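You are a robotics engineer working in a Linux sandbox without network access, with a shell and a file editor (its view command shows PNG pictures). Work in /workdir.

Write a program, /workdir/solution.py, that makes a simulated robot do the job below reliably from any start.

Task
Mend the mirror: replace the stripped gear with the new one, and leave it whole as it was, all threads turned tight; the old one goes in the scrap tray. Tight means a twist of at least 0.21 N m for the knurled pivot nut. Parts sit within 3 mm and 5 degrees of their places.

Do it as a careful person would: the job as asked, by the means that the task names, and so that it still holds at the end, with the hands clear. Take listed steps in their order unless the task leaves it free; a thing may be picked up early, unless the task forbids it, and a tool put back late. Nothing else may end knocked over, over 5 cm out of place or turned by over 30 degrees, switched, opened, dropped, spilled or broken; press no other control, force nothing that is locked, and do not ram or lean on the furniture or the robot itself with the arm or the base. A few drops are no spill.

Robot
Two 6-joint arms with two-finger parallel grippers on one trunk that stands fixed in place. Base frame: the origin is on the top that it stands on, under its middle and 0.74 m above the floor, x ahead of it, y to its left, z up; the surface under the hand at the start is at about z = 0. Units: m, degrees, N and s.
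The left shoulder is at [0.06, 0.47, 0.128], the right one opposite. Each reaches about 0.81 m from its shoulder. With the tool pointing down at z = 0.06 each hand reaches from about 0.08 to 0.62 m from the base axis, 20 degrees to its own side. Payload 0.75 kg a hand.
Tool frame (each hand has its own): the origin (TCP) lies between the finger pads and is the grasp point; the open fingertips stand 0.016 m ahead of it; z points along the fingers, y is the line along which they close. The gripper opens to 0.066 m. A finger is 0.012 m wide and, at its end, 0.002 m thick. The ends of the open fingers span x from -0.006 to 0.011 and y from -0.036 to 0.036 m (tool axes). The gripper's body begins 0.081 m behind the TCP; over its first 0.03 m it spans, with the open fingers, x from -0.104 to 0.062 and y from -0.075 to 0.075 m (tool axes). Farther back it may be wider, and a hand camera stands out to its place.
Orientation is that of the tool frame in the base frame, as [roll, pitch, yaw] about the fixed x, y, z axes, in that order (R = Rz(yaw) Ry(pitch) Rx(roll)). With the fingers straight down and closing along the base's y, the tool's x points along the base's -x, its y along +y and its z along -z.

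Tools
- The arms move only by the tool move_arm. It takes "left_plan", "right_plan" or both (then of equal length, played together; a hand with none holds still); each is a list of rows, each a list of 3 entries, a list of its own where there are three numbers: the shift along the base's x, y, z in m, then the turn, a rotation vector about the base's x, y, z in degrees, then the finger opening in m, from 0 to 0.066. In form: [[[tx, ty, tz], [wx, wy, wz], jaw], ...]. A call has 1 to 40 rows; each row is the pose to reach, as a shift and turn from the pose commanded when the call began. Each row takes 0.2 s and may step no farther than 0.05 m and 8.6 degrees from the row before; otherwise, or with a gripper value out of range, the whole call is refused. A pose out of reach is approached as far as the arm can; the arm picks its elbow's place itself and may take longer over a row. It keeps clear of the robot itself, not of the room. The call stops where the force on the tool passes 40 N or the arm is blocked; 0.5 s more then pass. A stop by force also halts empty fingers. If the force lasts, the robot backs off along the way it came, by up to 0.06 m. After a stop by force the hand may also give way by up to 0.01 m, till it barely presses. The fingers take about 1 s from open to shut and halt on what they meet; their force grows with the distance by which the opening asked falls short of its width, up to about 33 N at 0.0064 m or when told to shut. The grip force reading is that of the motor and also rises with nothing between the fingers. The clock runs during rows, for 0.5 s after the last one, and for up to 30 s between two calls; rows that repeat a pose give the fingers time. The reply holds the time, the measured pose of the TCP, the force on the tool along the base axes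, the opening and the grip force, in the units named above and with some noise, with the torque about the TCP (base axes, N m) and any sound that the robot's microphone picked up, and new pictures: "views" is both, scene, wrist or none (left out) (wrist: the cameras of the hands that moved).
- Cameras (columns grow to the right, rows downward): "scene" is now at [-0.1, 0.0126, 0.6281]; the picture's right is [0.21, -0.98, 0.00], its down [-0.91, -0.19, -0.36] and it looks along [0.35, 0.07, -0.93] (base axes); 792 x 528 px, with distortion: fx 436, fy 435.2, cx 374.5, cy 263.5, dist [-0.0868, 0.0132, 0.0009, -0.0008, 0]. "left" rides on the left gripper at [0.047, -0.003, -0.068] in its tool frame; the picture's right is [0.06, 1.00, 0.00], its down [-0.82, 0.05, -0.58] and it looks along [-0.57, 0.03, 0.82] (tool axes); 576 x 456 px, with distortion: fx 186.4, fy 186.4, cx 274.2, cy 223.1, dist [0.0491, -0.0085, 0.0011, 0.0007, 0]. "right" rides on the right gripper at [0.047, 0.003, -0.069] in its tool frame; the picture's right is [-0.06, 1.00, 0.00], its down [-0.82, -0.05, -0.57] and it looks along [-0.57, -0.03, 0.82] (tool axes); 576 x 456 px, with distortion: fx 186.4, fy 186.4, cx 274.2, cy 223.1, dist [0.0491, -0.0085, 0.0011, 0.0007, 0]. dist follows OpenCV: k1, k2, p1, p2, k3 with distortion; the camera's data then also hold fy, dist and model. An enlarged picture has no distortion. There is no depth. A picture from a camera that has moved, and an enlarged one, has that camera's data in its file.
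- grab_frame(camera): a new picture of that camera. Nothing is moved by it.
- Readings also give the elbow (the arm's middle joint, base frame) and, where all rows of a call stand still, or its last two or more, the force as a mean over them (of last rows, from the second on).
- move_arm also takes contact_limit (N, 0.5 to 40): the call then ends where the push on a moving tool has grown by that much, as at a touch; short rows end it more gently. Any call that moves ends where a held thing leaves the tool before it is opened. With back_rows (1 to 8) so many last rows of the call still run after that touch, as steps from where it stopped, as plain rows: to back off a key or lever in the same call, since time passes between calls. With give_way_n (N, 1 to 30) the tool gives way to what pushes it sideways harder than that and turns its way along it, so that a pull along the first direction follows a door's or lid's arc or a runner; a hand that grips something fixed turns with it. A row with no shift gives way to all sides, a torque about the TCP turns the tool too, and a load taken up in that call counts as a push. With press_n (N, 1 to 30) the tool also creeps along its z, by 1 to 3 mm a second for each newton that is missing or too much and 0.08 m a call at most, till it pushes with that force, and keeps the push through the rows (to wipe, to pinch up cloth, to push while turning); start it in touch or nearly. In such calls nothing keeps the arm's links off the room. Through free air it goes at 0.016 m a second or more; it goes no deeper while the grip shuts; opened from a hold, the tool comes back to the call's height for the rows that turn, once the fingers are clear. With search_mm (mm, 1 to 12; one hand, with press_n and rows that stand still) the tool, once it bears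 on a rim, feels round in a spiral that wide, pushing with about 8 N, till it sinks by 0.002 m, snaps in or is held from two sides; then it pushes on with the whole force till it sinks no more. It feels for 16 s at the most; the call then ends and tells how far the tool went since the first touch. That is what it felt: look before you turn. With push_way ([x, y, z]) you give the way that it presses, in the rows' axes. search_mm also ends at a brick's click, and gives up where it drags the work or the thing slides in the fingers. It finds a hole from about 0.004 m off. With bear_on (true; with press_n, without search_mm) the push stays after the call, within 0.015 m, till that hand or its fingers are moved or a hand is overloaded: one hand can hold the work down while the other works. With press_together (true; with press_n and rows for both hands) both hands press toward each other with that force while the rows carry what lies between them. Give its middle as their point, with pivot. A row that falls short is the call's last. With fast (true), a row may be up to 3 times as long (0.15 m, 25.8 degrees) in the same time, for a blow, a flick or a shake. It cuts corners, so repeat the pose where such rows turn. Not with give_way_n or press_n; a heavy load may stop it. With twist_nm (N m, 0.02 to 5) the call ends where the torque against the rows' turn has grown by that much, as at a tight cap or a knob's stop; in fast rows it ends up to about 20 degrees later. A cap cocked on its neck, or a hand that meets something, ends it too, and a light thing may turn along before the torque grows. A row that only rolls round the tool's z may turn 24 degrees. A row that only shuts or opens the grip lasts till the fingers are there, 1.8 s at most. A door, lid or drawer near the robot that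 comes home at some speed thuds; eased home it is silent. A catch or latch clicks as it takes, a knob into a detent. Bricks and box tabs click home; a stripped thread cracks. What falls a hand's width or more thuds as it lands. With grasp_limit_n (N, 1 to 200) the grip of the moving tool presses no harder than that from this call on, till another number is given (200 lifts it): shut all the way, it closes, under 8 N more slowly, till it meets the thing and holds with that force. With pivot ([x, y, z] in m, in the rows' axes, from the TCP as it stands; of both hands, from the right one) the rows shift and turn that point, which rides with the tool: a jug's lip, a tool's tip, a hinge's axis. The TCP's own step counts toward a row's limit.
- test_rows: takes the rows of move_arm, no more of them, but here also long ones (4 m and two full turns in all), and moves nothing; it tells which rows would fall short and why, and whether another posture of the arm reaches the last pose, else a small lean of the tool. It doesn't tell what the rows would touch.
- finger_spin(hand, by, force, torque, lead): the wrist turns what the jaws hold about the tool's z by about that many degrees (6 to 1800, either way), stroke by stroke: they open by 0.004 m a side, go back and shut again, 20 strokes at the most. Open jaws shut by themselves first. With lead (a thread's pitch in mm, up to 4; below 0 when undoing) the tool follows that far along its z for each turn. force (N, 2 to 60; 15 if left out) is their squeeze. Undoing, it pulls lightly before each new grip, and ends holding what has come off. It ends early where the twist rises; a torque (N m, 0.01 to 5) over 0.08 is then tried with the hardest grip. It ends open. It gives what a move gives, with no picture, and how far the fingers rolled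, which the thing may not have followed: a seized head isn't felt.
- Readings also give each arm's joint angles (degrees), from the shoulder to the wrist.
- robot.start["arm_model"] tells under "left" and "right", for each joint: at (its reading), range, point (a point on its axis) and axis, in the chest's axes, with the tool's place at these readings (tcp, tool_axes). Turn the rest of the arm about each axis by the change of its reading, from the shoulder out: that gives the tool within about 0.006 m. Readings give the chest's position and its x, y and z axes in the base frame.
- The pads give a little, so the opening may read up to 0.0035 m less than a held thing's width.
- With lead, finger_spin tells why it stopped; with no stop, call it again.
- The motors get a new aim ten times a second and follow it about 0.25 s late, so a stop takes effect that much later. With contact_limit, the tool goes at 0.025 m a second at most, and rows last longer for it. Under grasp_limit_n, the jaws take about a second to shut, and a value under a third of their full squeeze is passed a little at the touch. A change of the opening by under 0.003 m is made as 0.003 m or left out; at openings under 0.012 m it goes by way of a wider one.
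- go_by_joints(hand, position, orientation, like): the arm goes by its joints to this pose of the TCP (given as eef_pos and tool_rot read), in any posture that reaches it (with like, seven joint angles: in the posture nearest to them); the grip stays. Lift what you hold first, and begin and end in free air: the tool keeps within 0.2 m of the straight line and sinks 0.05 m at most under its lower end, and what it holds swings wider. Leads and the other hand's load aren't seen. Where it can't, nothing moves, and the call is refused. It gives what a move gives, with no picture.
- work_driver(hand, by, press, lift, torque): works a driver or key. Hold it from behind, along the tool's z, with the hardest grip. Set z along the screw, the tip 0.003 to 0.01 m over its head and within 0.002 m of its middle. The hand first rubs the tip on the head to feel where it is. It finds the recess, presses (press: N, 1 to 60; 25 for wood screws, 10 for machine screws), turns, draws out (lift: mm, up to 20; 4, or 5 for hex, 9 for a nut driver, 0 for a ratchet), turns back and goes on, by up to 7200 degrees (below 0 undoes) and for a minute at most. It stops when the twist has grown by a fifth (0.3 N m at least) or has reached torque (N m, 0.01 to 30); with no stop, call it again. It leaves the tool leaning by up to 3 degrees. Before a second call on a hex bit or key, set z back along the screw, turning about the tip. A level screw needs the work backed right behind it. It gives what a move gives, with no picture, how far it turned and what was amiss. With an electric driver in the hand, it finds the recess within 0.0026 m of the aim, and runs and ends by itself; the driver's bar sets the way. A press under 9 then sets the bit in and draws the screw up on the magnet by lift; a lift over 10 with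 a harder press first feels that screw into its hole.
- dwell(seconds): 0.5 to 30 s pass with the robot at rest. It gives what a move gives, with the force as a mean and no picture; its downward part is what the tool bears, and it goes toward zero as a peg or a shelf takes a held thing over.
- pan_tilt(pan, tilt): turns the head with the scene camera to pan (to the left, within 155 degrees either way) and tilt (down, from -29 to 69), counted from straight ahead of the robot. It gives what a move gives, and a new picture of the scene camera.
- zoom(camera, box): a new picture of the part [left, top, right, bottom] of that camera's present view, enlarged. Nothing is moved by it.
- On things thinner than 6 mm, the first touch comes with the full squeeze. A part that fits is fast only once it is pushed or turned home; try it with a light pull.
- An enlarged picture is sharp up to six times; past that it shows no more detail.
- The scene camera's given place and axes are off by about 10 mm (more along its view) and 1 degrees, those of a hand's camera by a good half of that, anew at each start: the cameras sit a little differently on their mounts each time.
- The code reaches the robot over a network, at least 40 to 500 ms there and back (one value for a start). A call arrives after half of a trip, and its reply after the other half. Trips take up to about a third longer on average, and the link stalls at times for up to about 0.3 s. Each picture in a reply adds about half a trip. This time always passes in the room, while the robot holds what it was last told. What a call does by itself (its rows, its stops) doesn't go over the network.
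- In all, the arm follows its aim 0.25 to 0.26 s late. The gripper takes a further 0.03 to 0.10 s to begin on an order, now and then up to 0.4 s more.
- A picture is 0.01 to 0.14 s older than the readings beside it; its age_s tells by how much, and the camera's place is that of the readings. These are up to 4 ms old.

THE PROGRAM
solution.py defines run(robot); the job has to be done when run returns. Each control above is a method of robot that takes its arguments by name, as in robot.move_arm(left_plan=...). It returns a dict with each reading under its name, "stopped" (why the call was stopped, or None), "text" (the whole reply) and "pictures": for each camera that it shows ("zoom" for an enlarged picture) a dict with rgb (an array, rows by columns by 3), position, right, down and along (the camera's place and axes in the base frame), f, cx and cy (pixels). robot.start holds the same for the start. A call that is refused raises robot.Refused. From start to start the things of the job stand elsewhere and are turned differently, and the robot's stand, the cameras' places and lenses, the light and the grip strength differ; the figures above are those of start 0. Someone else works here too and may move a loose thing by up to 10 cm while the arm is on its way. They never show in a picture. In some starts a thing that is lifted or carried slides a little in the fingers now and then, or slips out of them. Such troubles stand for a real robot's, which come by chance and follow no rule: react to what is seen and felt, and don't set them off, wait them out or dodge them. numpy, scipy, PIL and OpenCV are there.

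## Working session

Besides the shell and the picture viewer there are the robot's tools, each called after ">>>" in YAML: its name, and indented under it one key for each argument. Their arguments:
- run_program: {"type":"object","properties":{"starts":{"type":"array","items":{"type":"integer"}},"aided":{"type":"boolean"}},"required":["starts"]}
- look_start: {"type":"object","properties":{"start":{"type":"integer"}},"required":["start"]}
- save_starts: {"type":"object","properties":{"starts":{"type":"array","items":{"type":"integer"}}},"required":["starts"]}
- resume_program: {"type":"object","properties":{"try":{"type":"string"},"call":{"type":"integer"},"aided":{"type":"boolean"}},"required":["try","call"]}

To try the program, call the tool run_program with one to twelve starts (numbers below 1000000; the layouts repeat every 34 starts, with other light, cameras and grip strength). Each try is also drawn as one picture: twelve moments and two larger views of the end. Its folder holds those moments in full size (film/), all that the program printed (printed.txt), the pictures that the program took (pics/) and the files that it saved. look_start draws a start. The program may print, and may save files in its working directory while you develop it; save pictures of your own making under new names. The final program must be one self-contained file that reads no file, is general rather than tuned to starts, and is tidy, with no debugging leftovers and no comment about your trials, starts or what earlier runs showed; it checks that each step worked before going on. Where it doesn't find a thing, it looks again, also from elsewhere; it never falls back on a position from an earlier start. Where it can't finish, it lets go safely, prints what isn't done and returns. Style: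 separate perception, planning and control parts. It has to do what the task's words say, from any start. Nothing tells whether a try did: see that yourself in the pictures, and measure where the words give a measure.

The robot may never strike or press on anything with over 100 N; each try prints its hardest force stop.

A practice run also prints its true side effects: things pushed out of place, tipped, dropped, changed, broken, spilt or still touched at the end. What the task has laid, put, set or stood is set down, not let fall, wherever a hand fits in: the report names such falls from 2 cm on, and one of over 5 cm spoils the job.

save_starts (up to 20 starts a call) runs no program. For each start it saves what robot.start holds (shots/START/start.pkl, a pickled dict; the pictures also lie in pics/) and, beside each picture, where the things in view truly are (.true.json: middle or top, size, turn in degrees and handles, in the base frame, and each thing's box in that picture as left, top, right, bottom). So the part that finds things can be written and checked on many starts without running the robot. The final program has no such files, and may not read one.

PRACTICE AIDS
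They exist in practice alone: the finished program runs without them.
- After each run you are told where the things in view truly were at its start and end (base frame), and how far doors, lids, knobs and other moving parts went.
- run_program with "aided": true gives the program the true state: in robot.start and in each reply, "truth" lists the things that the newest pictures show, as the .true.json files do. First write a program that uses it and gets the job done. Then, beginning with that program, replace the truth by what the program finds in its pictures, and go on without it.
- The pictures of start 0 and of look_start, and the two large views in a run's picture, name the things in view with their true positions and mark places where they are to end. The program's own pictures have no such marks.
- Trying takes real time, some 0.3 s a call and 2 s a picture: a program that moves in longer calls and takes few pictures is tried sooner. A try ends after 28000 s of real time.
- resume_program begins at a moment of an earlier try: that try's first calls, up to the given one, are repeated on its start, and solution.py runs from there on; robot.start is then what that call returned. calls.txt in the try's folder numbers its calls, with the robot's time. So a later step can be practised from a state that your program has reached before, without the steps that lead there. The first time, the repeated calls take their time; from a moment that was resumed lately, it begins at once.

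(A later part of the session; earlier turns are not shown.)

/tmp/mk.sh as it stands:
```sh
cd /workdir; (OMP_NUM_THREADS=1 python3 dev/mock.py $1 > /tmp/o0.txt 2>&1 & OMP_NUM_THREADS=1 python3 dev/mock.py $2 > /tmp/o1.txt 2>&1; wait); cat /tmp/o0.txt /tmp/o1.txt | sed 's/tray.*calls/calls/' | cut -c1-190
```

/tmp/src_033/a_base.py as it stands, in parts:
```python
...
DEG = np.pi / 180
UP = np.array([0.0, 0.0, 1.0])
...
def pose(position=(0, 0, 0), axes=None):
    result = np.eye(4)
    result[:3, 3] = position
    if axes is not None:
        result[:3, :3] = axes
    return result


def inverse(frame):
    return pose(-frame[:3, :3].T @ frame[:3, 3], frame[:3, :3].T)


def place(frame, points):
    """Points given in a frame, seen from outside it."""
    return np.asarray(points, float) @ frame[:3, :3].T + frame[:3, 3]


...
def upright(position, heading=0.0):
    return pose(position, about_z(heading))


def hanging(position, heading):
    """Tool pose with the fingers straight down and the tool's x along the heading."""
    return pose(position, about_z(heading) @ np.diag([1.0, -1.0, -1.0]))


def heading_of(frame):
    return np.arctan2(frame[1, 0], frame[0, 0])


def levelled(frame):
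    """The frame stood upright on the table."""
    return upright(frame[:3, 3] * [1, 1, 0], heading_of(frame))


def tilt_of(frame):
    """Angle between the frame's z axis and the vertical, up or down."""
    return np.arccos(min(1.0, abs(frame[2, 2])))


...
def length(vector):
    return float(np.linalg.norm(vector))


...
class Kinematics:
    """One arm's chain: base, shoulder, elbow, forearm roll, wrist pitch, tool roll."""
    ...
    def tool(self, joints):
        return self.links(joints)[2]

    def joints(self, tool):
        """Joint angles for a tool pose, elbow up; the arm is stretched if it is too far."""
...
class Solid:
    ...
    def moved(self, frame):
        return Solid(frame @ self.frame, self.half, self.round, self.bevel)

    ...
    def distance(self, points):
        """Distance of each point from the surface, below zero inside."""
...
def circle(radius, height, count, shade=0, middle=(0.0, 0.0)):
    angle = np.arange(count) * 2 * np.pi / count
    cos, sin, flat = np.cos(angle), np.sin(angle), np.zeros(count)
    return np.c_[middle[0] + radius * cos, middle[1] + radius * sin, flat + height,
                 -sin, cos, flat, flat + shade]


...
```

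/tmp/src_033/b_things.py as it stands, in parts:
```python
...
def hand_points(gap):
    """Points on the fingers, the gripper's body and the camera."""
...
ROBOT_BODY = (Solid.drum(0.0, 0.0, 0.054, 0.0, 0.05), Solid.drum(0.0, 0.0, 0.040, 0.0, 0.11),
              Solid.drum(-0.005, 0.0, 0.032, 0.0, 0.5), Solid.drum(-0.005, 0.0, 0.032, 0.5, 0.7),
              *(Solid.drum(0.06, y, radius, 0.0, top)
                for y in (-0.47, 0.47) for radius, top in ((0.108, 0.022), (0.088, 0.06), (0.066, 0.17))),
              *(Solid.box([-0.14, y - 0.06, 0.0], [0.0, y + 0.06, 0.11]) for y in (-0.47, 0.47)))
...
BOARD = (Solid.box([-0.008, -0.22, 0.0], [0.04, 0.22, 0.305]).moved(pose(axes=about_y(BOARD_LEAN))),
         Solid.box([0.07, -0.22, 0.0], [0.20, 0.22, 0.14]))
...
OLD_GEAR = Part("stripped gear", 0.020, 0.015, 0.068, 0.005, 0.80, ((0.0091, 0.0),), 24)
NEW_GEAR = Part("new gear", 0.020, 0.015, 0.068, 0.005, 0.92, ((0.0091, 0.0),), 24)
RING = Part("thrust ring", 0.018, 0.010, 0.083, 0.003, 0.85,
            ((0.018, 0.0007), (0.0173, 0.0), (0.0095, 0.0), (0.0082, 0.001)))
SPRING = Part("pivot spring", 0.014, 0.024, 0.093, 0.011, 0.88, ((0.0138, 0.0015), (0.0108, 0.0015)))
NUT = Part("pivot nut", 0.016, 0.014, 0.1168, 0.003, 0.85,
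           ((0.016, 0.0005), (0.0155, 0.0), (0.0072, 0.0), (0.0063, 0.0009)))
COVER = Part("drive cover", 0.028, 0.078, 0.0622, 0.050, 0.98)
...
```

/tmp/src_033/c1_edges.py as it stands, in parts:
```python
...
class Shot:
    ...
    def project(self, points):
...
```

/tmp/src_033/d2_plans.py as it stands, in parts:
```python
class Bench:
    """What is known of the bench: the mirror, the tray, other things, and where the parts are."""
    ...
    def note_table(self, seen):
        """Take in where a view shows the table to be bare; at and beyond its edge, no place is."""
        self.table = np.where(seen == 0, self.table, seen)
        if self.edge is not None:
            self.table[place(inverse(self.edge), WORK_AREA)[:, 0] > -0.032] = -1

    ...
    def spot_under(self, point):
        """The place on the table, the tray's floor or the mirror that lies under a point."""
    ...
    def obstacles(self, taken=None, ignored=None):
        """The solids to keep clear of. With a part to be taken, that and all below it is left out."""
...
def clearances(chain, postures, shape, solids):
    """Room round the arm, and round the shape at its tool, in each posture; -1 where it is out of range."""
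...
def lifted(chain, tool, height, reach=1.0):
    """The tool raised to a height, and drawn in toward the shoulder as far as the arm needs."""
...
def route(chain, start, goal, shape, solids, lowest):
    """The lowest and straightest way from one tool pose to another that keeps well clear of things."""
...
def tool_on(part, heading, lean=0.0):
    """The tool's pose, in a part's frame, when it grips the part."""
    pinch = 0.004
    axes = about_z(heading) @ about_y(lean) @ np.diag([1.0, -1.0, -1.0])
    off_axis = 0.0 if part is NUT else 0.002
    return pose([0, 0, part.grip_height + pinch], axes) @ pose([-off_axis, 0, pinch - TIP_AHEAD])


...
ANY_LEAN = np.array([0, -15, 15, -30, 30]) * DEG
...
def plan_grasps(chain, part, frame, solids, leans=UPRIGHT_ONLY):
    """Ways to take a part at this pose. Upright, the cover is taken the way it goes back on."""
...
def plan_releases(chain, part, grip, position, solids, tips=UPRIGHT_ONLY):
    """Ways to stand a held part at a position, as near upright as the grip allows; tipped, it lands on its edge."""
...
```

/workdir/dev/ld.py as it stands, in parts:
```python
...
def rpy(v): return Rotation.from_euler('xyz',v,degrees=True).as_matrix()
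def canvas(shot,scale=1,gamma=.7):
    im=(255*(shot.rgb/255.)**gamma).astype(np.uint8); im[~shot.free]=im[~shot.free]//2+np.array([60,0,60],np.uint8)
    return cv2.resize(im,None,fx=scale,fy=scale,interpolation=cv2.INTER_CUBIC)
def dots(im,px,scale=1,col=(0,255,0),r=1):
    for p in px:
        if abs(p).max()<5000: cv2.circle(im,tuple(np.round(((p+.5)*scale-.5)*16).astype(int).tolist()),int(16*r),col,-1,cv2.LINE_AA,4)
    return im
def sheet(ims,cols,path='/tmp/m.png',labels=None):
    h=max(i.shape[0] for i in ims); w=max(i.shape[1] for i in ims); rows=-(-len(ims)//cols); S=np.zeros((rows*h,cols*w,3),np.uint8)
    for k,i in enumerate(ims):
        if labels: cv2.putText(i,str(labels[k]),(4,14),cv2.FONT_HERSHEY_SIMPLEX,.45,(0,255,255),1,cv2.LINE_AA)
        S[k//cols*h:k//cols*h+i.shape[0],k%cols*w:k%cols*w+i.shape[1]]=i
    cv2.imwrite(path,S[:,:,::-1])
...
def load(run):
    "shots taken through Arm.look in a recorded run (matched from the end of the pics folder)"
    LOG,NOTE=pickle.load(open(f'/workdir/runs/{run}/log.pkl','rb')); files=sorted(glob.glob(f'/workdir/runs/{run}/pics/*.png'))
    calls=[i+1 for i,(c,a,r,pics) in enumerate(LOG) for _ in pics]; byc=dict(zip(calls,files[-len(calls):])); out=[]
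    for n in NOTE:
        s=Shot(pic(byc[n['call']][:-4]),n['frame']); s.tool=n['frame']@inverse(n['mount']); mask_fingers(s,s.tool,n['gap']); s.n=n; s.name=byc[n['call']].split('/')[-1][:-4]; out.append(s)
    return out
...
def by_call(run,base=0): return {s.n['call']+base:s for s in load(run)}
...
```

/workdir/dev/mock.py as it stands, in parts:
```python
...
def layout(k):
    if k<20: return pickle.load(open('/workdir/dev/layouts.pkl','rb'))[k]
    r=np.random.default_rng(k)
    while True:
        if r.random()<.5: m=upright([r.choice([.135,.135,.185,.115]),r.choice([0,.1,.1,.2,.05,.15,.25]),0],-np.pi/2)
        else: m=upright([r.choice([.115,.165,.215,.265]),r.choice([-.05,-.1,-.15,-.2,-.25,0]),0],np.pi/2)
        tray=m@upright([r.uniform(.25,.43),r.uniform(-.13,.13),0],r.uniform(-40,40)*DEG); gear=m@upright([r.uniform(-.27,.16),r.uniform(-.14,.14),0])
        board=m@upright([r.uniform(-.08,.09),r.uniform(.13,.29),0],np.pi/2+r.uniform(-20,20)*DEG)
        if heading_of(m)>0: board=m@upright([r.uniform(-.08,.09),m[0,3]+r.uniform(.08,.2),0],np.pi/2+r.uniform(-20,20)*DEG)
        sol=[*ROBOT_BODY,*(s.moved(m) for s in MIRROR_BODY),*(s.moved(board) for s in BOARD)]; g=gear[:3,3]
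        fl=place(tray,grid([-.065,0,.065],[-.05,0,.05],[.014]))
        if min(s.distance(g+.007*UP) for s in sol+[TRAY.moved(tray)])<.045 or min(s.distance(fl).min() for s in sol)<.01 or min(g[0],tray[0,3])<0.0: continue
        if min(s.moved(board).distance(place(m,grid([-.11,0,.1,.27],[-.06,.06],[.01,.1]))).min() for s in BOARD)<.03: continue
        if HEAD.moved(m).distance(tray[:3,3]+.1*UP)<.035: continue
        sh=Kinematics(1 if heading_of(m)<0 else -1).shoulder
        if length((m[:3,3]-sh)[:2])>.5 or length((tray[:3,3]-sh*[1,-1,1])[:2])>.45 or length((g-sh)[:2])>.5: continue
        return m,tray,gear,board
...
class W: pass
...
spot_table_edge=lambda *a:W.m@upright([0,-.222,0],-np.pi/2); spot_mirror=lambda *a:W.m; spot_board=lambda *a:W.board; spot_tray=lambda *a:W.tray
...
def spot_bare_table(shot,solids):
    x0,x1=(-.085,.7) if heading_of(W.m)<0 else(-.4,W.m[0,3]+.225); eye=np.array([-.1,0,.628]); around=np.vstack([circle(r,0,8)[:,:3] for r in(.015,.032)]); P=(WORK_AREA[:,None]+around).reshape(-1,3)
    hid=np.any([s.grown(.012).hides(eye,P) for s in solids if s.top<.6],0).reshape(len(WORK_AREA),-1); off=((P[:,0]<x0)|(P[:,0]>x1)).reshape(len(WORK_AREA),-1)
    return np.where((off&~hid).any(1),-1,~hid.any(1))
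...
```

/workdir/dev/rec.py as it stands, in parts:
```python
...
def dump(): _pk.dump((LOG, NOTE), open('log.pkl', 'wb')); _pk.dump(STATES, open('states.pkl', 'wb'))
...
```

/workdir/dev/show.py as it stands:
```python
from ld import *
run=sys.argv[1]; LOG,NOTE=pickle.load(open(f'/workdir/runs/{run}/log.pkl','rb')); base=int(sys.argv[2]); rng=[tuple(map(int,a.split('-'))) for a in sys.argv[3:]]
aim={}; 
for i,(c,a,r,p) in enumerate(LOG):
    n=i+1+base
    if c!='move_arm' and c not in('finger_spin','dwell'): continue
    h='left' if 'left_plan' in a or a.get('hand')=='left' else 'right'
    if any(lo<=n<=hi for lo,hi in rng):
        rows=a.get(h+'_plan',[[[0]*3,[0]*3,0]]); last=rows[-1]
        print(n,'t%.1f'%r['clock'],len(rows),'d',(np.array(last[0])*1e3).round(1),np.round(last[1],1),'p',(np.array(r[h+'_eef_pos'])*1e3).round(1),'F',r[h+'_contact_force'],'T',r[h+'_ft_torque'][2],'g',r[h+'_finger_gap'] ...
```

View /workdir/runs/033_start29/film.png

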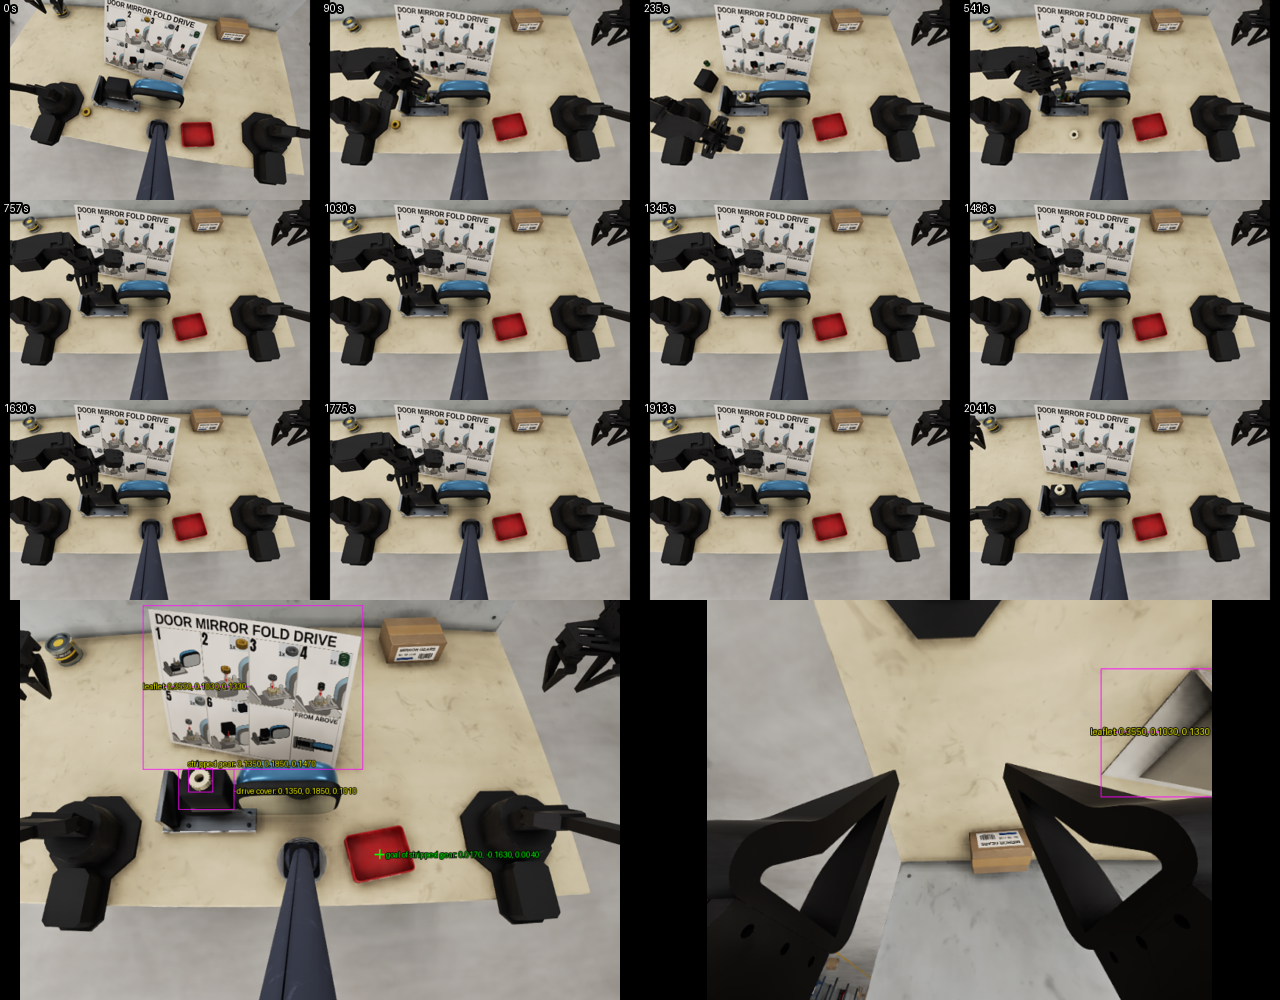

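```bash
cd /workdir && cat > dev/addlay.py <<'E'
"add layouts as perceived in runs: addlay.py RUN..."
exec(open('/workdir/dev/ld.py').read())
L=pickle.load(open('dev/layouts.pkl','rb'))
if not isinstance(L,dict): L=dict(enumerate(L))
for run in sys.argv[1:]:
    k=int(run.split('start')[1])%34; st=pickle.load(open(f'runs/{run}/states.pkl','rb')); d=pickle.loads(st[min(st)])
    board=levelled(d['clutter'][1][0]@inverse(BOARD[1].frame)) if d['clutter'] else None
    L[k]=(levelled(d['mirror']),d['tray'],levelled(d['lying']['new gear']),board)
    print(k,*[None if f is None else (f[:2,3].round(3),round(np.degrees(heading_of(f)))) for f in L[k]])
pickle.dump(L,open('dev/layouts.pkl','wb'))
E
python dev/addlay.py $(ls runs | grep ^033); sed -i 's/if k<20: return pickle/if k<34: return pickle/' dev/mock.py; timeout 500 sh /tmp/mk.sh 20:26 26:32
```

```text
20 (array([0.135, 0.204]), -91) (array([ 0.212, -0.184]), 124) (array([0.31 , 0.274]), 10) (array([0.425, 0.236]), -17)
21 (array([0.132, 0.106]), -89) (array([ 0.055, -0.24 ]), 73) (array([0.137, 0.275]), -6) (array([0.333, 0.035]), 9)
22 (array([0.135, 0.199]), -90) (array([ 0.243, -0.201]), 103) (array([0.226, 0.223]), 4) (array([0.405, 0.094]), 14)
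23 (array([0.147, 0.109]), -93) (array([ 0.224, -0.189]), 113) (array([0.246, 0.081]), 5) (array([0.33 , 0.116]), -1)
24 (array([ 0.164, -0.104]), 89) (array([0.252, 0.167]), 80) (array([ 0.004, -0.157]), 6) (array([-0.148, -0.014]), 161)
25 (array([ 0.128, -0.209]), 92) (array([0.177, 0.195]), 127) (array([ 0.243, -0.118]), 0) (array([-0.098, -0.073]), -167)
26 (array([0.139, 0.109]), -89) (array([ 0.147, -0.23 ]), 130) (array([0.008, 0.118]), 6) (array([0.309, 0.031]), -19)
27 (array([0.134, 0.202]), -90) (array([ 0.173, -0.138]), 114) (array([0.221, 0.222]), 10) (array([0.313, 0.213]), 11)
28 (array([0.141, 0.205]), -91) (array([ 0.081, -0.214]), 117) (array([0.104, 0.352]), 1) (array([0.304, 0.341]), -11)
29 (array([0.141, 0.209]), -89) (array([ 0.02, -0.17]), 100) (array([0.034, 0.331]), 2) (array([0.281, 0.141]), -13)
30 (array([ 0.105, -0.147]), 90) (array([0.175, 0.251]), 110) (array([ 0.136, -0.328]), 12) (array([-0.125, -0.094]), -176)
31 (array([0.137, 0.203]), -90) (array([ 0.13 , -0.154]), 80) (array([0.219, 0.246]), 14) (array([0.333, 0.136]), 15)
20 OK  [0.13 0.2 ] calls 166 rows 999 room -0 put on the new gea stroke 220 risk 2.2 edge 105 12s 
21 OK  [0.13 0.11] calls 166 rows 1014 room -0 put on the new gea stroke 220 risk 6.5 edge 85 15s 
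22 OK  [0.13 0.2 ] calls 166 rows 986 room 0 take off the strip stroke 220 risk 3.1 edge 85 13s 
23 OK  [0.15 0.11] calls 180 rows 1127 room -0 put on the new gea stroke 220 risk 5.5 edge 85 56s 
24 OK  [ 0.16 -0.1 ] calls 167 rows 1026 room -0 take off the strip stroke 220 risk 4.3 edge 89 16s 
25 OK  [ 0.13 -0.21] calls 166 rows 1024 room -0 put on the new gea stroke 220 risk 12.1 edge 53 16s 
26 OK  [0.14 0.11] calls 167 rows 1024 room -0 put on the new gea stroke 220 risk 3.7 edge 93 18s 
27 OK  [0.13 0.2 ] calls 166 rows 962 room -0 put on the new gea stroke 220 risk 2.4 edge 85 14s 
28 OK  [0.14 0.21] calls 181 rows 1114 room -4 put on the new gea stroke 220 risk 5.6 edge 44 26s 
29 BAD [0.14 0.21] calls 731 rows 3026 room -0 put on the new gea stroke 220 risk 10.0 edge 45 362s ['lay the stripped gear in the scrap tray: the stripped gear cannot be got into the right 
30 OK  [ 0.1  -0.15] calls 167 rows 1006 room -0 put on the new gea stroke 220 risk 10.2 edge 90 18s 
31 OK  [0.14 0.2 ] calls 166 rows 1035 room -0 put on the new gea stroke 220 risk 7.1 edge 65 16s 
```

```bash
cd /workdir && python dev/show.py 033_start29 0 454-456 | cut -c1-260;  python dev/show.py 033_start29 0 473-478 | cut -c1-260; python dev/show.py 033_start29 0 176-186 | cut -c1-260; python dev/show.py 033_start28 0 184-196 | cut -c1-260
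```

```text
455 t633.0 14 d [-142.2  -31.8  -98.5] [ -0.5  -0.  -55.8] p [ -5.2 162.4 108.1] F [-1.0, -1.6, -0.3] T -0.02 g 0.0583 0.1 roll -44.1  
473 t673.4 1 d [-0.7 -0.2 -2.6] [ 0.  -0.  -0.1] p [137.2 192.4 159.2] F [0.5, 0.2, 14.8] T -0.05 g 0.0385 32.7 roll -0.6  
474 t674.1 1 d [ 0.8 -0.5  7.4] [-1.  -0.4  0.2] p [137.2 192.4 159.2] F [1.6, -4.7, 2.9] T -0.03 g 0.0385 32.5 roll -0.7  
475 t675.5 1 d [0. 0. 0.] [0. 0. 0.] p [137.4 192.4 159.2] F [1.2, -2.1, 1.5] T 0.0 g 0.0486 0.1 roll -0.8  
476 t677.5 7 d [ 0.1  0.  30. ] [-0.1 -0.  -0.2] p [136.4 192.2 188. ] F [-1.0, 0.8, -3.6] T 0.03 g 0.0486 0.0 roll -0.8  
477 t679.0 4 d [-0.  -0.3 58.7] [0.6 0.8 0.3] p [137.5 191.7 245.6] F [-3.0, 5.6, -5.2] T 0.0 g 0.0576 0.0 roll -0.9  
176 t276.0 7 d [-0.4  0.1 30.1] [ 0.   0.2 -0.2] p [ -3.9 164.1  47.5] F [1.0, 1.3, -2.7] T 0.04 g 0.0492 0.1 roll -33.4  
178 t279.3 12 d [ 31.  167.   55.8] [ 21.9 -20.8   1.4] p [ 26.8 330.2 107. ] F [-1.2, -1.5, 0.1] T 0.05 g 0.0582 0.0 roll -16.0  
180 t281.1 8 d [ 10.    5.5 -64.2] [-0.  -0.1  0.1] p [ 28.2 329.9  98. ] F [-0.8, -0.9, 4.2] T 0.1 g 0.0582 0.1 roll -15.9  
182 t282.3 7 d [  7.9   2.9 -52.5] [-0.7  0.2  0.1] p [ 28.3 330.   97.7] F [-0.9, -0.6, 3.9] T 0.1 g 0.0582 0.1 roll -15.9  
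183 t283.1 12 d [  7.9   2.7 -76.8] [-0.8  0.1  0. ] p [ 28.4 330.1  97.7] F [-1.1, -0.4, 4.2] T 0.08 g 0.0582 0.0 roll -15.9  
184 t283.9 9 d [  7.8   2.6 -76.8] [-0.8  0.1  0. ] p [ 28.4 330.1  97.6] F [-2.0, -0.1, 4.2] T 0.09 g 0.0582 0.1 roll -15.9  
185 t285.4 1 d [0. 0. 0.] [0. 0. 0.] p [ 28.7 330.2  97.2] F [-0.1, -0.2, 2.9] T -0.02 g 0.0 26.4 roll -15.9 {'grasp_limit_n': 200} 
186 t287.0 1 d [0. 0. 0.] [0. 0. 0.] p [ 28.7 330.5  96.8] F [-0.3, -1.3, 1.2] T 0.05 g 0.058 0.0 roll -15.9  
184 t334.6 7 d [ 0.1 -2.4 32.3] [-0.5 -0.  -0.1] p [265.8 -17.8  47.5] F [3.1, -6.9, -2.8] T -0.01 g 0.0492 0.2 roll 50.0  
186 t341.9 24 d [-171.2  359.1   45.3] [ 10.9   7.9 -59.7] p [ 93.1 339.2 108.1] F [1.1, -2.6, -1.0] T 0.01 g 0.0582 0.2 roll -2.9  
188 t345.6 8 d [ -3.4  -2.  -65.4] [ 0.1 -0.4  0.7] p [ 92.4 337.3  43. ] F [2.2, -5.4, -1.2] T 0.03 g 0.0582 0.0 roll -2.0  
190 t348.1 3 d [-0.1  0.1 -0.3] [ 0.1  0.  -0.2] p [ 92.1 337.6  42.8] F [-0.4, 0.2, 1.3] T 0.0 g 0.0582 0.1 roll -2.4  
191 t349.8 5 d [  0.2   0.3 -22.9] [ 0.1 -0.2  0.1] p [ 92.  338.7  24.7] F [-0.6, -2.5, -2.8] T -0.03 g 0.0582 0.0 roll -2.3  stopped in row 5 (left hand): the force 
192 t351.3 3 d [ 0.3 -2.2 -3.3] [-0.5 -0.4  0.2] p [ 92.2 338.   23.8] F [-2.5, 8.3, 7.8] T -0.02 g 0.0582 0.0 roll -2.6  
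193 t352.8 3 d [-0.2  0.3 -1.3] [ 0.1 -0.   0.2] p [ 92.6 337.7  22.6] F [-6.4, 26.3, 23.2] T 0.06 g 0.0582 0.0 roll -2.6  
194 t354.9 1 d [0. 0. 0.] [0. 0. 0.] p [ 82.5 334.9  22.2] F [-16.5, 6.6, 9.8] T 0.26 g 0.0391 33.2 roll -1.0 {'grasp_limit_n': 200} 
195 t357.2 7 d [-10.2  -3.9  26.4] [-0.9  1.1  0.5] p [ 81.5 334.1  46.5] F [-0.9, 5.0, -2.0] T 0.0 g 0.0391 31.7 roll 0.1  
```

```bash
cd /workdir && cat > /tmp/t10.py <<'E'
exec(open('/workdir/dev/ld.py').read())
ims=[];L=[]
for a in sys.argv[1:]:
    run,cs=a.split(':'); S=by_call(run)
    for c in cs.split(','):
        s=S[int(c)]; im=canvas(s,1,.5)
        for so in ROBOT_BODY:
            if so.round and abs(so.frame[1,3])>.3:
                for z in (so.top-2*so.half[2],so.top):
                    P=place(pose(so.frame[:3,3]*[1,1,0]),circle(so.half[0],z,200)[:,:3]); P=P[(P-s.eye)@s.frame[:3,2]>.02]
                    if len(P): dots(im,s.project(P),1,(0,255,0),1)
        ims.append(im); L.append(run+':'+c)
sheet(ims,3,labels=L)
E
python /tmp/t10.py 033_start28:187,189,196 033_start29:179,181,211
```

```text
(no output)
```

View /tmp/m.png

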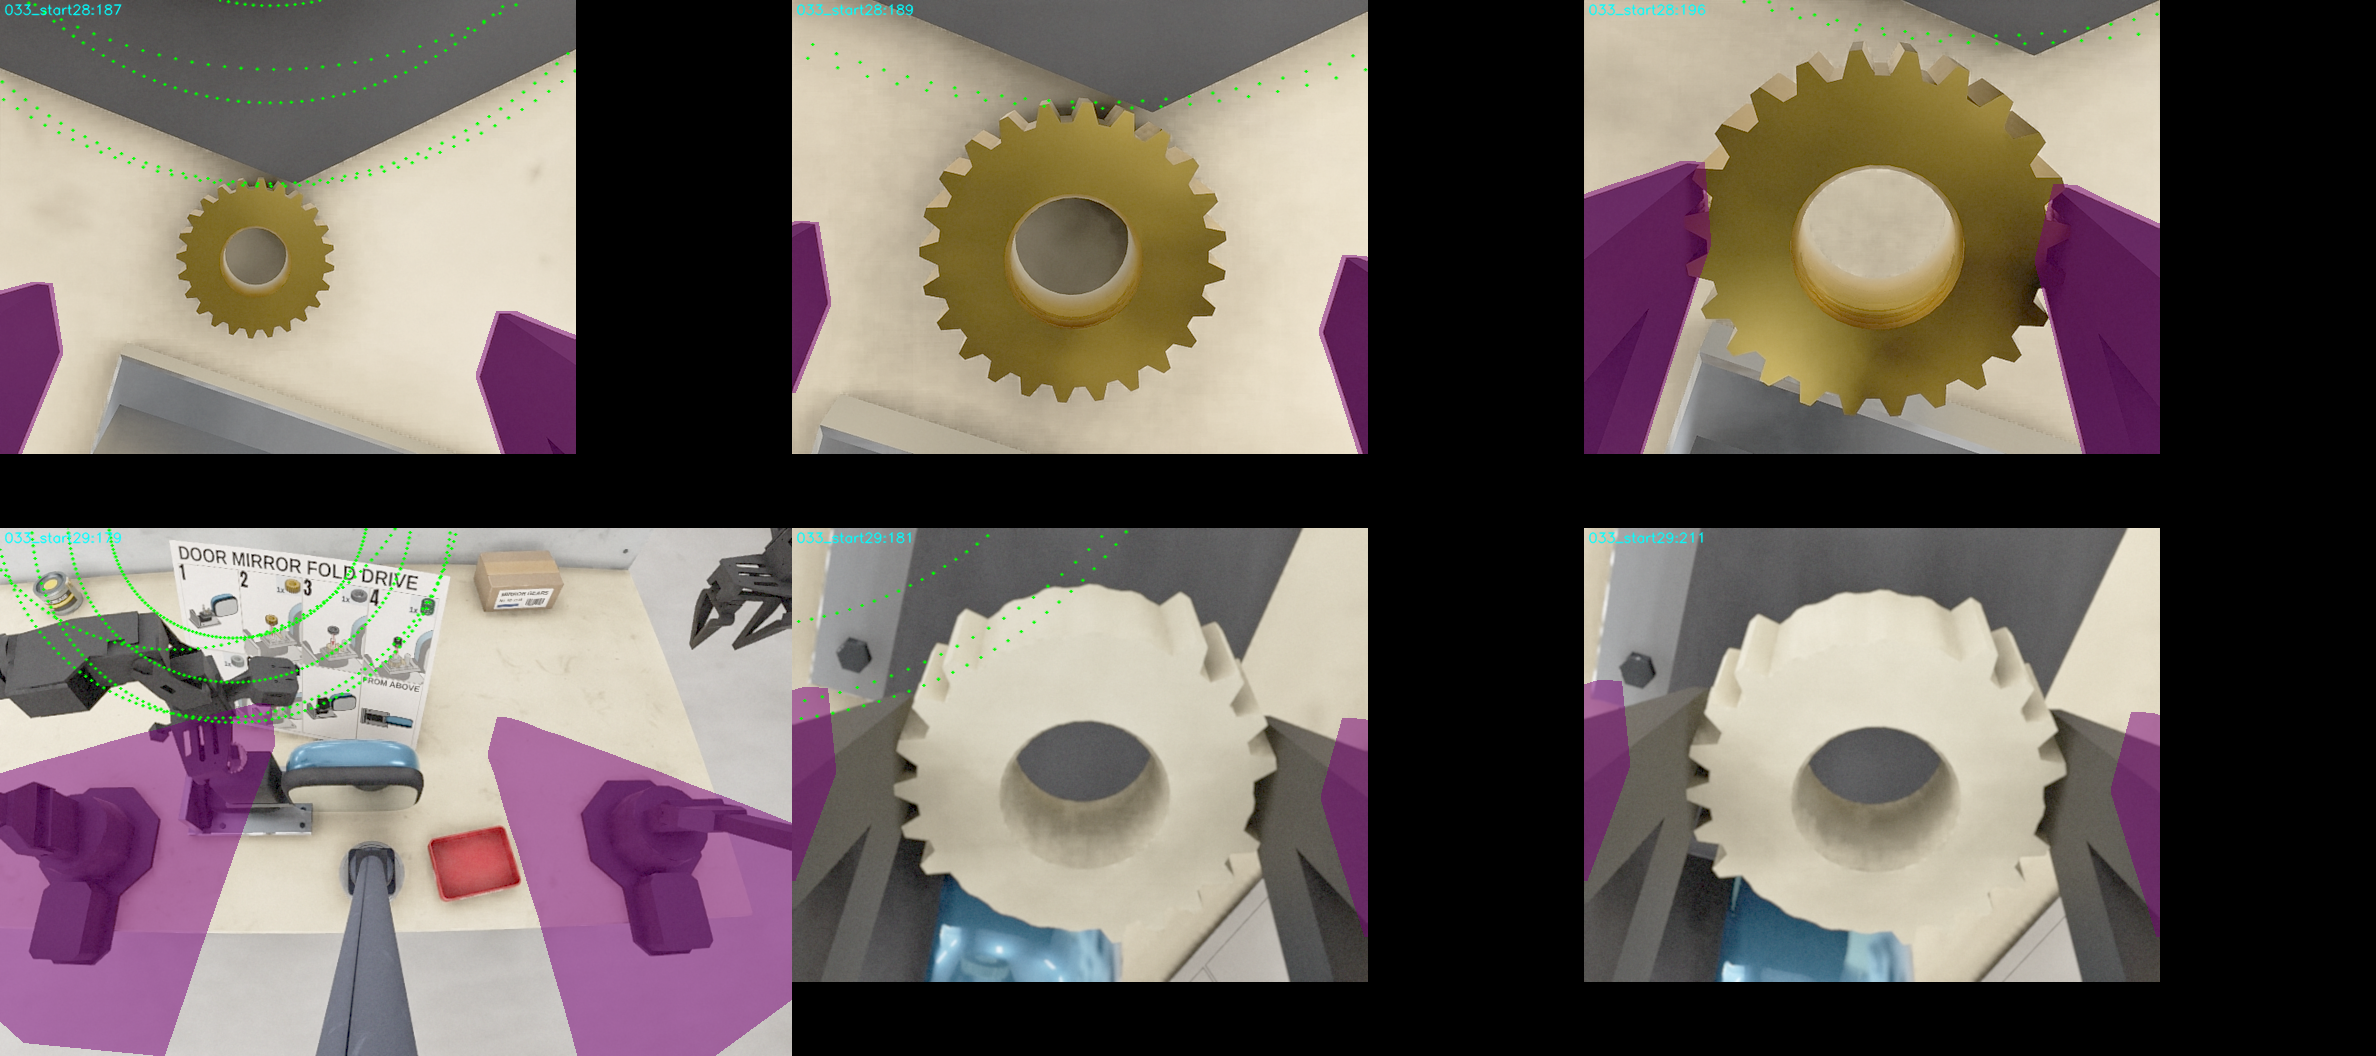

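```bash
cd /workdir && cat > /tmp/t11.py <<'E'
exec(open('/workdir/dev/ld.py').read())
run='033_start28'
LOG,NOTE=pickle.load(open(f'runs/{run}/log.pkl','rb')); n=[n for n in NOTE if n['call']==189][0]
K=Kinematics(1); m=n['mirror']; print('offsets',np.degrees(n['offsets']),'gear',n['lying']['new gear'][:3,3], 'mirror',m[:3,3])
names=['PLATE','BRACKET','SAIL','STALK','CARRIER','RIM','MOTOR','HEAD']
for c in range(186,196):
    r=LOG[c-1][2]; rp=pose(r['left_eef_pos'],rpy(r['left_tool_rot'])); q=K.joints(rp)+n['offsets']; T=K.tool(q)
    P=place(T,hand_points(r['left_finger_gap']))
    d={k:globals()[k].moved(m).distance(P) for k in names}; d.update({'body%d'%i:s.distance(P) for i,s in enumerate(ROBOT_BODY)})
    best=sorted(d,key=lambda k:d[k].min())[:3]
    print(c,T[:3,3],'tilt %.0f'%np.degrees(tilt_of(T)),np.degrees(q).round(0),[(k,round(1e3*d[k].min(),1),hand_points(r['left_finger_gap'])[d[k].argmin()].round(3).tolist(), place(inverse(m),P[d[k].argmin()]).round(3).tolist()) for k in best[:2]],r['left_contact_force'])
E
python /tmp/t11.py; timeout 300 python dev/mock.py -v 28 2>&1 | cut -c1-200 | tail
```

```text
offsets [ 1.0994  0.6595 -0.7542  2.8101  1.8895 -0.5848] gear [0.0992 0.3494 0.0018] mirror [0.1406 0.2045 0.001 ]
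186 [0.104  0.3454 0.1111] tilt 15 [-71. -29. 142.   1.  82.   2.] [('body9', np.float64(21.2), [0.066, 0.0, -0.056], [-0.189, -0.053, 0.18]), ('BRACKET', np.float64(42.2), [-0.004, -0.03, 0.008], [-0.131, -0.067, 0.1])] [1.1, -2.6, -1.0]
67 take off the stripped gear room -0.0000 solid 2 row 1 3 [ 0.002 -0.     0.089] [-73.  -8. 127.  -0.  61.  18.] 0.057999999999999996
68 take off the stripped gear room -0.0000 solid 2 row 0 2 [ 0.002 -0.     0.089] [-73.  -8. 127.  -0.  61.  18.] 0.039
82 put on the new gear room 0.0019 solid 1 row 1 4 [-0.1416 -0.0375  0.0201] [-71. -15. 152.   1.  58.   3.] 0.057999999999999996
83 put on the new gear room -0.0039 solid 1 row 0 2 [-0.1416 -0.0375  0.0201] [-71. -15. 152.   1.  58.   3.] 0.039
84 put on the new gear room -0.0013 solid 1 row 0 5 [-0.1416 -0.0374  0.0226] [-71. -16. 152.   1.  59.   3.] 0.039
101 put on the new gear room -0.0000 solid 2 row 3 5 [ 0.002 -0.     0.089] [-73.  -8. 127.   0.  61.  18.] 0.039
102 put on the new gear room -0.0000 solid 2 row 0 2 [ 0.002 -0.     0.089] [-73.  -8. 127.   0.  61.  18.] 0.039
103 put on the new gear room -0.0000 solid 2 row 0 2 [ 0.002 -0.     0.089] [-73.  -8. 127.   0.  61.  18.] 0.057999999999999996
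104 put on the new gear room 0.0037 solid 2 row 0 6 [0.0019 0.     0.0927] [-73.  -9. 127.   0.  62.  18.] 0.057999999999999996
28 OK  [0.14 0.21] tray [ 0.42 -0.05] gear [-0.15 -0.04] calls 181 rows 1114 room -4 put on the new gea stroke 220 risk 5.6 edge 44 28s Traceback (most recent call last):
  File "/tmp/t11.py", line 7, in <module>
    r=LOG[c-1][2]; rp=pose(r['left_eef_pos'],rpy(r['left_tool_rot'])); q=K.joints(rp)+n['offsets']; T=K.tool(q)
                           ~^^^^^^^^^^^^^^^^
KeyError: 'left_eef_pos'
```

```bash
cd /workdir && sed -i "s/    r=LOG\[c-1\]\[2\]; rp=/    r=LOG[c-1][2]\n    if 'left_eef_pos' not in r: continue\n    rp=/" /tmp/t11.py && python /tmp/t11.py; sed -n '/^def hand_points/,/^ARM_R/p' src/b_things.py
```

```text
offsets [ 1.0994  0.6595 -0.7542  2.8101  1.8895 -0.5848] gear [0.0992 0.3494 0.0018] mirror [0.1406 0.2045 0.001 ]
186 [0.104  0.3454 0.1111] tilt 15 [-71. -29. 142.   1.  82.   2.] [('body9', np.float64(21.2), [0.066, 0.0, -0.056], [-0.189, -0.053, 0.18]), ('BRACKET', np.float64(42.2), [-0.004, -0.03, 0.008], [-0.131, -0.067, 0.1])] [1.1, -2.6, -1.0]
188 [0.1026 0.3429 0.0453] tilt 15 [-72. -20. 150.   0.  65.   1.] [('BRACKET', np.float64(6.8), [-0.021, -0.035, -0.04], [-0.099, -0.064, 0.077]), ('SAIL', np.float64(17.2), [-0.024, -0.036, -0.048], [-0.094, -0.064, 0.084])] [2.2, -5.4, -1.2]
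190 [0.1022 0.3432 0.0451] tilt 15 [-72. -20. 150.   0.  65.   2.] [('BRACKET', np.float64(7.6), [-0.021, -0.035, -0.04], [-0.099, -0.065, 0.077]), ('SAIL', np.float64(18.0), [-0.024, -0.036, -0.048], [-0.094, -0.064, 0.084])] [-0.4, 0.2, 1.3]
191 [0.1017 0.3441 0.0268] tilt 15 [-72. -16. 152.   1.  60.   2.] [('BRACKET', np.float64(5.9), [-0.03, -0.037, -0.064], [-0.085, -0.064, 0.079]), ('SAIL', np.float64(9.0), [-0.079, 0.034, -0.081], [-0.056, 0.019, 0.083])] [-0.6, -2.5, -2.8]
192 [0.1019 0.3434 0.0259] tilt 15 [-72. -16. 152.   1.  59.   2.] [('BRACKET', np.float64(5.7), [-0.03, -0.037, -0.064], [-0.085, -0.064, 0.079]), ('SAIL', np.float64(8.8), [-0.055, 0.034, -0.081], [-0.078, 0.013, 0.089])] [-2.5, 8.3, 7.8]
193 [0.1022 0.3431 0.0246] tilt 14 [-72. -16. 152.   1.  59.   2.] [('BRACKET', np.float64(5.4), [-0.03, -0.037, -0.064], [-0.085, -0.063, 0.078]), ('SAIL', np.float64(8.0), [-0.055, 0.034, -0.081], [-0.078, 0.013, 0.088])] [-6.4, 26.3, 23.2]
194 [0.0922 0.34   0.024 ] tilt 14 [-74. -16. 152.  -1.  58.   0.] [('BRACKET', np.float64(4.5), [-0.03, -0.028, -0.064], [-0.085, -0.063, 0.078]), ('SAIL', np.float64(6.8), [-0.055, 0.034, -0.081], [-0.076, 0.005, 0.087])] [-16.5, 6.6, 9.8]
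195 [0.0918 0.3393 0.0486] tilt 14 [-75. -21. 150.  -1.  65.  -1.] [('BRACKET', np.float64(8.0), [-0.021, -0.025, -0.04], [-0.098, -0.065, 0.081]), ('body9', np.float64(18.1), [0.066, 0.0, -0.056], [-0.183, -0.065, 0.116])] [-0.9, 5.0, -2.0]
def hand_points(gap):
    """Points on the fingers, the gripper's body and the camera."""
    fingers = [finger_corners(gap, depth) * [1, side, 1] for side in (-1, 1) for depth in np.arange(0, 0.09, 0.008)]
    back = [-0.081, -0.11, -0.14]
    return np.vstack([*fingers,
                      grid([0.035, 0.066], [-0.024, 0.0, 0.024], [-0.056, -0.08]),
                      grid([-0.036, 0.0, 0.036], np.linspace(-0.076, 0.076, 7), back),
                      grid(np.linspace(-0.104, 0.068, 8), [-0.034, 0.0, 0.034], back)])


ARM_RADIUS = 0.042
```

```bash
cd /workdir && cat > /tmp/t12.py <<'E'
__name__='x'
exec(open('/workdir/dev/mock.py').read())
k=int(sys.argv[1]); W.m,W.tray,gear,W.board=layout(k)
b=Bench(); b.mirror,b.tray=W.m,W.tray; b.clutter=[s.moved(W.board) for s in BOARD]; b.mounted=[NEW_GEAR,RING,SPRING,NUT,COVER]
b.edge=spot_table_edge(); b.note_table(spot_bare_table(None,b.obstacles()))
side=1 if heading_of(W.m)<0 else -1
KL,KR=Kinematics(side),Kinematics(-side)
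top=b.spot_under((b.mirror@COVER.mounted)[:3,3]); b.lying[OLD_GEAR]=upright(top)
G=plan_grasps(KR,OLD_GEAR,upright(top),b.obstacles(OLD_GEAR),ANY_LEAN)
rest=hanging(KR.shoulder+[.2,0,.14],np.pi)
for g in G[:8]:
    above=lifted(KR,g.tool,g.tool[2,3]+.09)
    try: route(KR,rest,above,hand_points(.058),b.obstacles(),.13); r='route ok'
    except Trouble as e: r=str(e)
    print('room %.4f merit %.4f tilt %.0f'%(g.room,g.merit,np.degrees(tilt_of(g.tool))),np.degrees(KR.joints(g.tool)).round(0),'short %.4f'%length((KR.tool(KR.joints(g.tool))-g.tool)[:3,3]),r, above[:3,3], clearances(KR,[KR.joints(above)],hand_points(.058),b.obstacles()))
del b.lying[OLD_GEAR]
grip=inverse(tool_on(OLD_GEAR,0.)); sol=b.obstacles()
xs=np.arange(.34,-.07,-.02); ys=np.arange(.24,-.21,-.02)*side
print('      '+' '.join('%5.2f'%y for y in ys))
for x in xs:
    row=[]
    for y in ys:
        p=np.array([x,y,0.])
        if min(s.distance(p+.01*UP) for s in sol)<.022: row.append('  ###'); continue
        a=plan_releases(KL,OLD_GEAR,grip,p,sol,ANY_LEAN)[0].room; t=plan_grasps(KR,OLD_GEAR,upright(p),sol,ANY_LEAN)[0].room
        f=lambda v:'%2d'%(v*1e3) if v>0 else ' .'
        row.append(f(a)+'/'+f(t))
    print('%5.2f '%x+' '.join(row))
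E
timeout 550 python /tmp/t12.py 29
```

```text
room 0.0061 merit 0.0010 tilt 30 [82. 51. 26.  4. 73. -8.] short 0.0000 route ok [0.1343 0.1409 0.2506] [0.03]
room 0.0061 merit 0.0009 tilt 30 [84. 51. 26. -5. 73. 10.] short 0.0000 route ok [0.1355 0.1405 0.2506] [0.03]
room -1.0000 merit -2.0010 tilt 0 [ 83.  60.  11.   0. 109.  -7.] short 0.1030 route ok [0.1206 0.0261 0.2512] [0.0186]
room -1.0000 merit -2.0010 tilt 0 [ 83.  60.  11.   0. 109.   8.] short 0.1030 route ok [0.121  0.026  0.2512] [0.0126]
room -1.0000 merit -2.0010 tilt 0 [ 83.  60.  11.   0. 109. -22.] short 0.1028 route ok [0.1202 0.0261 0.2512] [0.0202]
room -1.0000 merit -2.0010 tilt 0 [ 83.  60.  11.   0. 109.  23.] short 0.1028 route ok [0.1214 0.026  0.2512] [0.0217]
room -1.0000 merit -2.0011 tilt 0 [ 83.  60.  11.   0. 109. -37.] short 0.1026 route ok [0.1199 0.0262 0.2512] [0.0134]
room -1.0000 merit -2.0011 tilt 0 [ 83.  60.  11.   0. 109.  38.] short 0.1026 route ok [0.1217 0.0259 0.2512] [0.0226]
       0.24  0.22  0.20  0.18  0.16  0.14  0.12  0.10  0.08  0.06  0.04  0.02  0.00 -0.02 -0.04 -0.06 -0.08 -0.10 -0.12 -0.14 -0.16 -0.18 -0.20
 0.34   ###   ###   ###   ###   ###   ###   ###   ###   ###   ###   ###   ###   ###   ###   ###   ###   ###   ###   ###  ./19  ./30  ./29  ./30
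 0.32   ###   ###   ###   ###   ###   ###   ###   ###   ###   ###   ###   ###   ###   ###   ###   ###   ###   ###  ./ 3  ./23  ./30  ./30  ./27
 0.30   ###   ###   ###   ###   ###   ###   ###   ###   ###   ###   ###   ###   ###   ###   ###   ###   ###   ###  ./ 8  ./27  ./30  ./30  ./30
 0.28   ###   ###   ###   ###   ###   ###   ###   ###   ###   ###   ###   ###   ###   ###   ###   ###   ###   ###  ./13  ./28  ./30  ./30  ./30
 0.26  8/ .  4/ .  5/ .  2/ .   ###   ###   ###   ###   ###   ###   ###   ###   ###   ###   ###   ###   ###   ###  ./19  ./28  ./30  ./30  ./30
 0.24  7/ .  6/ .  2/ .  1/ .  ./ .  0/ .  ./ .  ./ .   ###   ###   ###   ###   ###   ###   ###   ###   ###  ./11  ./18  ./30  ./28  ./28  2/30
 0.22   ###   ###   ###   ###   ###   ###   ###   ###  ./ .  ./ .  ./ .  ./ .  ./ .   ###   ###   ###   ###  ./12  ./17  ./30  ./27  ./27  2/29
 0.20   ###   ###   ###   ###   ###   ###   ###   ###  ./ .  ./ .  ./ .  ./ .  ./ .  ./ .  ./ .  ./ .  ./ .  ./11  ./30  ./30  ./30  ./30  4/30
 0.18   ###   ###   ###   ###   ###   ###   ###   ###  ./ .  ./ .  ./ .  ./ .  ./ .  ./ .  ./ .  ./ .  ./ .  ./13  ./30  ./30  ./30  ./30  0/30
 0.16   ###   ###   ###   ###   ###   ###   ###   ###  ./ .  ./ .  ./ .  ./ .  ./ .  ./ .  ./ .  ./ .  ./ .  ./ 9  ./28  ./30  ./29  ./30  ./30
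 0.14   ###   ###   ###   ###   ###   ###   ###   ###  ./ .  ./ .  ./ .  ./ .  ./ .  ./ .  ./ .  ./ .  ./ .  ./12  ./26  ./30  ./30  ./30  0/30
 0.12   ###   ###   ###   ###   ###   ###   ###   ###  ./ .  ./ .  ./ .  ./ .  ./ .  ./ .  ./ .  ./ .  ./ .  ./ 6  ./17  ./20  ./19  ./30  ./27
 0.10   ###   ###   ###   ###   ###   ###   ###   ###  ./ .  ./ .  ./ .  ./ .  ./ .  ./ .  ./ .  ./ .  ./ 3  ./ 8  ./10  ./11  ./17  ./16  ./13
 0.08   ###   ###   ###   ###   ###   ###   ###   ###  ./ .  ./ .  ./ .  ./ .  ./ .  ./ .  ./ .  ./ .  ./10   ###   ###   ###   ###   ###   ###
 0.06   ###   ###   ###   ###   ###   ###   ###  6/ .  5/ .  ./ .   ###   ###   ###   ###   ###  ./ 2   ###   ###   ###   ###   ###   ###   ###
 0.04 19/ . 19/ . 19/ . 19/ . 20/ . 21/ . 12/ . 20/ . 10/ .   ###   ###   ###   ###   ###   ###   ###   ###   ###   ###   ###  ./ 9  ./ 5  ./ .
 0.02 19/ . 26/ . 26/ . 26/ . 21/ . 17/ . 28/ . 29/ .  8/ .   ###   ###   ###   ###   ###   ###   ###  ./ 0   ###   ###  ./ 3  ./10  6/11  3/ 3
-0.00 29/ . 30/ . 30/ . 30/ . 30/ . 25/ . 30/ . 27/ .  8/ .   ###   ###   ###   ###   ###   ###   ###  ./ 0   ###   ###  ./ .  4/ 5  4/12   ###
-0.02 30/ . 30/ . 30/ . 30/ . 30/ . 26/ . 30/ . 29/ .  9/ .   ###   ###   ###   ###   ###   ###   ###  ./ 1   ###   ###   ###   ###   ###   ###
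-0.04 30/ . 30/ . 30/ . 30/ 1 30/ 6 29/ 7 29/ . 19/ . 17/ .   ###   ###   ###   ###   ###   ###   ###  ./ 4   ###   ###   ###   ###   ###   ###
-0.06 30/ . 30/ . 30/ . 30/ 4 30/13 30/16 18/11 28/ 8 28/ 7 14/ .   ###   ###   ###   ###   ###  5/18 14/ 7  5/18   ###  ./10  3/16  2/20  1/23
```

```bash
cd /workdir && cat > /tmp/t13.py <<'E'
__name__='x'
exec(open('/workdir/dev/mock.py').read())
k=int(sys.argv[1]); W.m,W.tray,gear,W.board=layout(k)
if len(sys.argv)>2: W.m=upright([.135,.2,0],-np.pi/2)
b=Bench(); b.mirror,b.tray=W.m,W.tray; b.clutter=[s.moved(W.board) for s in BOARD]; b.mounted=[NEW_GEAR,RING,SPRING,NUT,COVER]
side=1 if heading_of(W.m)<0 else -1
KL,KR=Kinematics(side),Kinematics(-side)
for du in (-.02,-.01,0,.01,.02):
  top=b.spot_under(place(b.mirror@COVER.mounted,[du,0,0])); b.lying[OLD_GEAR]=upright(top)
  out=[]
  for lean in (20,25,30,35,40,45):
    g=plan_grasps(KR,OLD_GEAR,upright(top),b.obstacles(OLD_GEAR),np.array([lean,-lean])*DEG)[0]
    q=np.degrees(KR.joints(g.tool)); out.append('%d: %5.1f el %2.0f ro %4.0f'%(lean,g.room*1e3,q[2],q[5]) if g.room>-1 else '%d: -'%lean)
  print(du,' | '.join(out))
E
python /tmp/t13.py 29; python /tmp/t13.py 29 true; python - <<'E'
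import pickle
d=pickle.load(open('/workdir/shots/0/start.pkl','rb'))
for j in d['arm_model']['right']['joints'] if 'joints' in d['arm_model']['right'] else d['arm_model']['right']: print(j)
E
```

```text
-0.02 20: - | 25: - | 30: - | 35:  -1.6 el 25 ro   -9 | 40:  -5.8 el 32 ro   32 | 45:  -4.5 el 47 ro -141
-0.01 20: - | 25: - | 30: - | 35:   0.3 el 24 ro   29 | 40:  -1.9 el 25 ro  133 | 45:  -3.1 el 52 ro -139
0 20: - | 25: - | 30:   6.1 el 26 ro   -8 | 35:   0.3 el 35 ro   30 | 40:  -1.9 el 35 ro  130 | 45:  -2.2 el 57 ro -138
0.01 20: - | 25: - | 30:   6.1 el 36 ro   -9 | 35:   2.4 el 31 ro  134 | 40:  -1.9 el 43 ro  128 | 45:  -5.1 el 21 ro  -63
0.02 20: - | 25:  13.8 el 27 ro   -8 | 30:   6.1 el 43 ro  -10 | 35:  -1.8 el 54 ro  -11 | 40:  -5.0 el 48 ro  126 | 45:  -8.0 el 55 ro  120
-0.02 20: - | 25: - | 30: - | 35:  -0.3 el 22 ro   29 | 40:   1.2 el 25 ro  134 | 45:  -5.7 el 39 ro  127
-0.01 20: - | 25: - | 30:   6.1 el 26 ro   -8 | 35:  -0.5 el 34 ro   31 | 40:   1.2 el 36 ro  131 | 45:  -5.7 el 45 ro  124
0 20: - | 25: - | 30:   6.1 el 36 ro   -8 | 35:   5.3 el 32 ro  134 | 40:   1.2 el 43 ro  129 | 45:  -0.0 el 22 ro  -63
0.01 20: - | 25:  13.8 el 26 ro   -8 | 30:   6.1 el 43 ro   -9 | 35:   1.8 el 40 ro  132 | 40:  -1.6 el 49 ro  127 | 45:  -5.2 el 34 ro  -67
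0.02 20: - | 25:  13.8 el 36 ro   -8 | 30:   6.1 el 49 ro   -9 | 35:  -1.8 el 58 ro  -11 | 40:  -5.7 el 54 ro  125 | 45:  -8.3 el 60 ro  119
at
range
point
axis
slides
tcp
tool_axes
```

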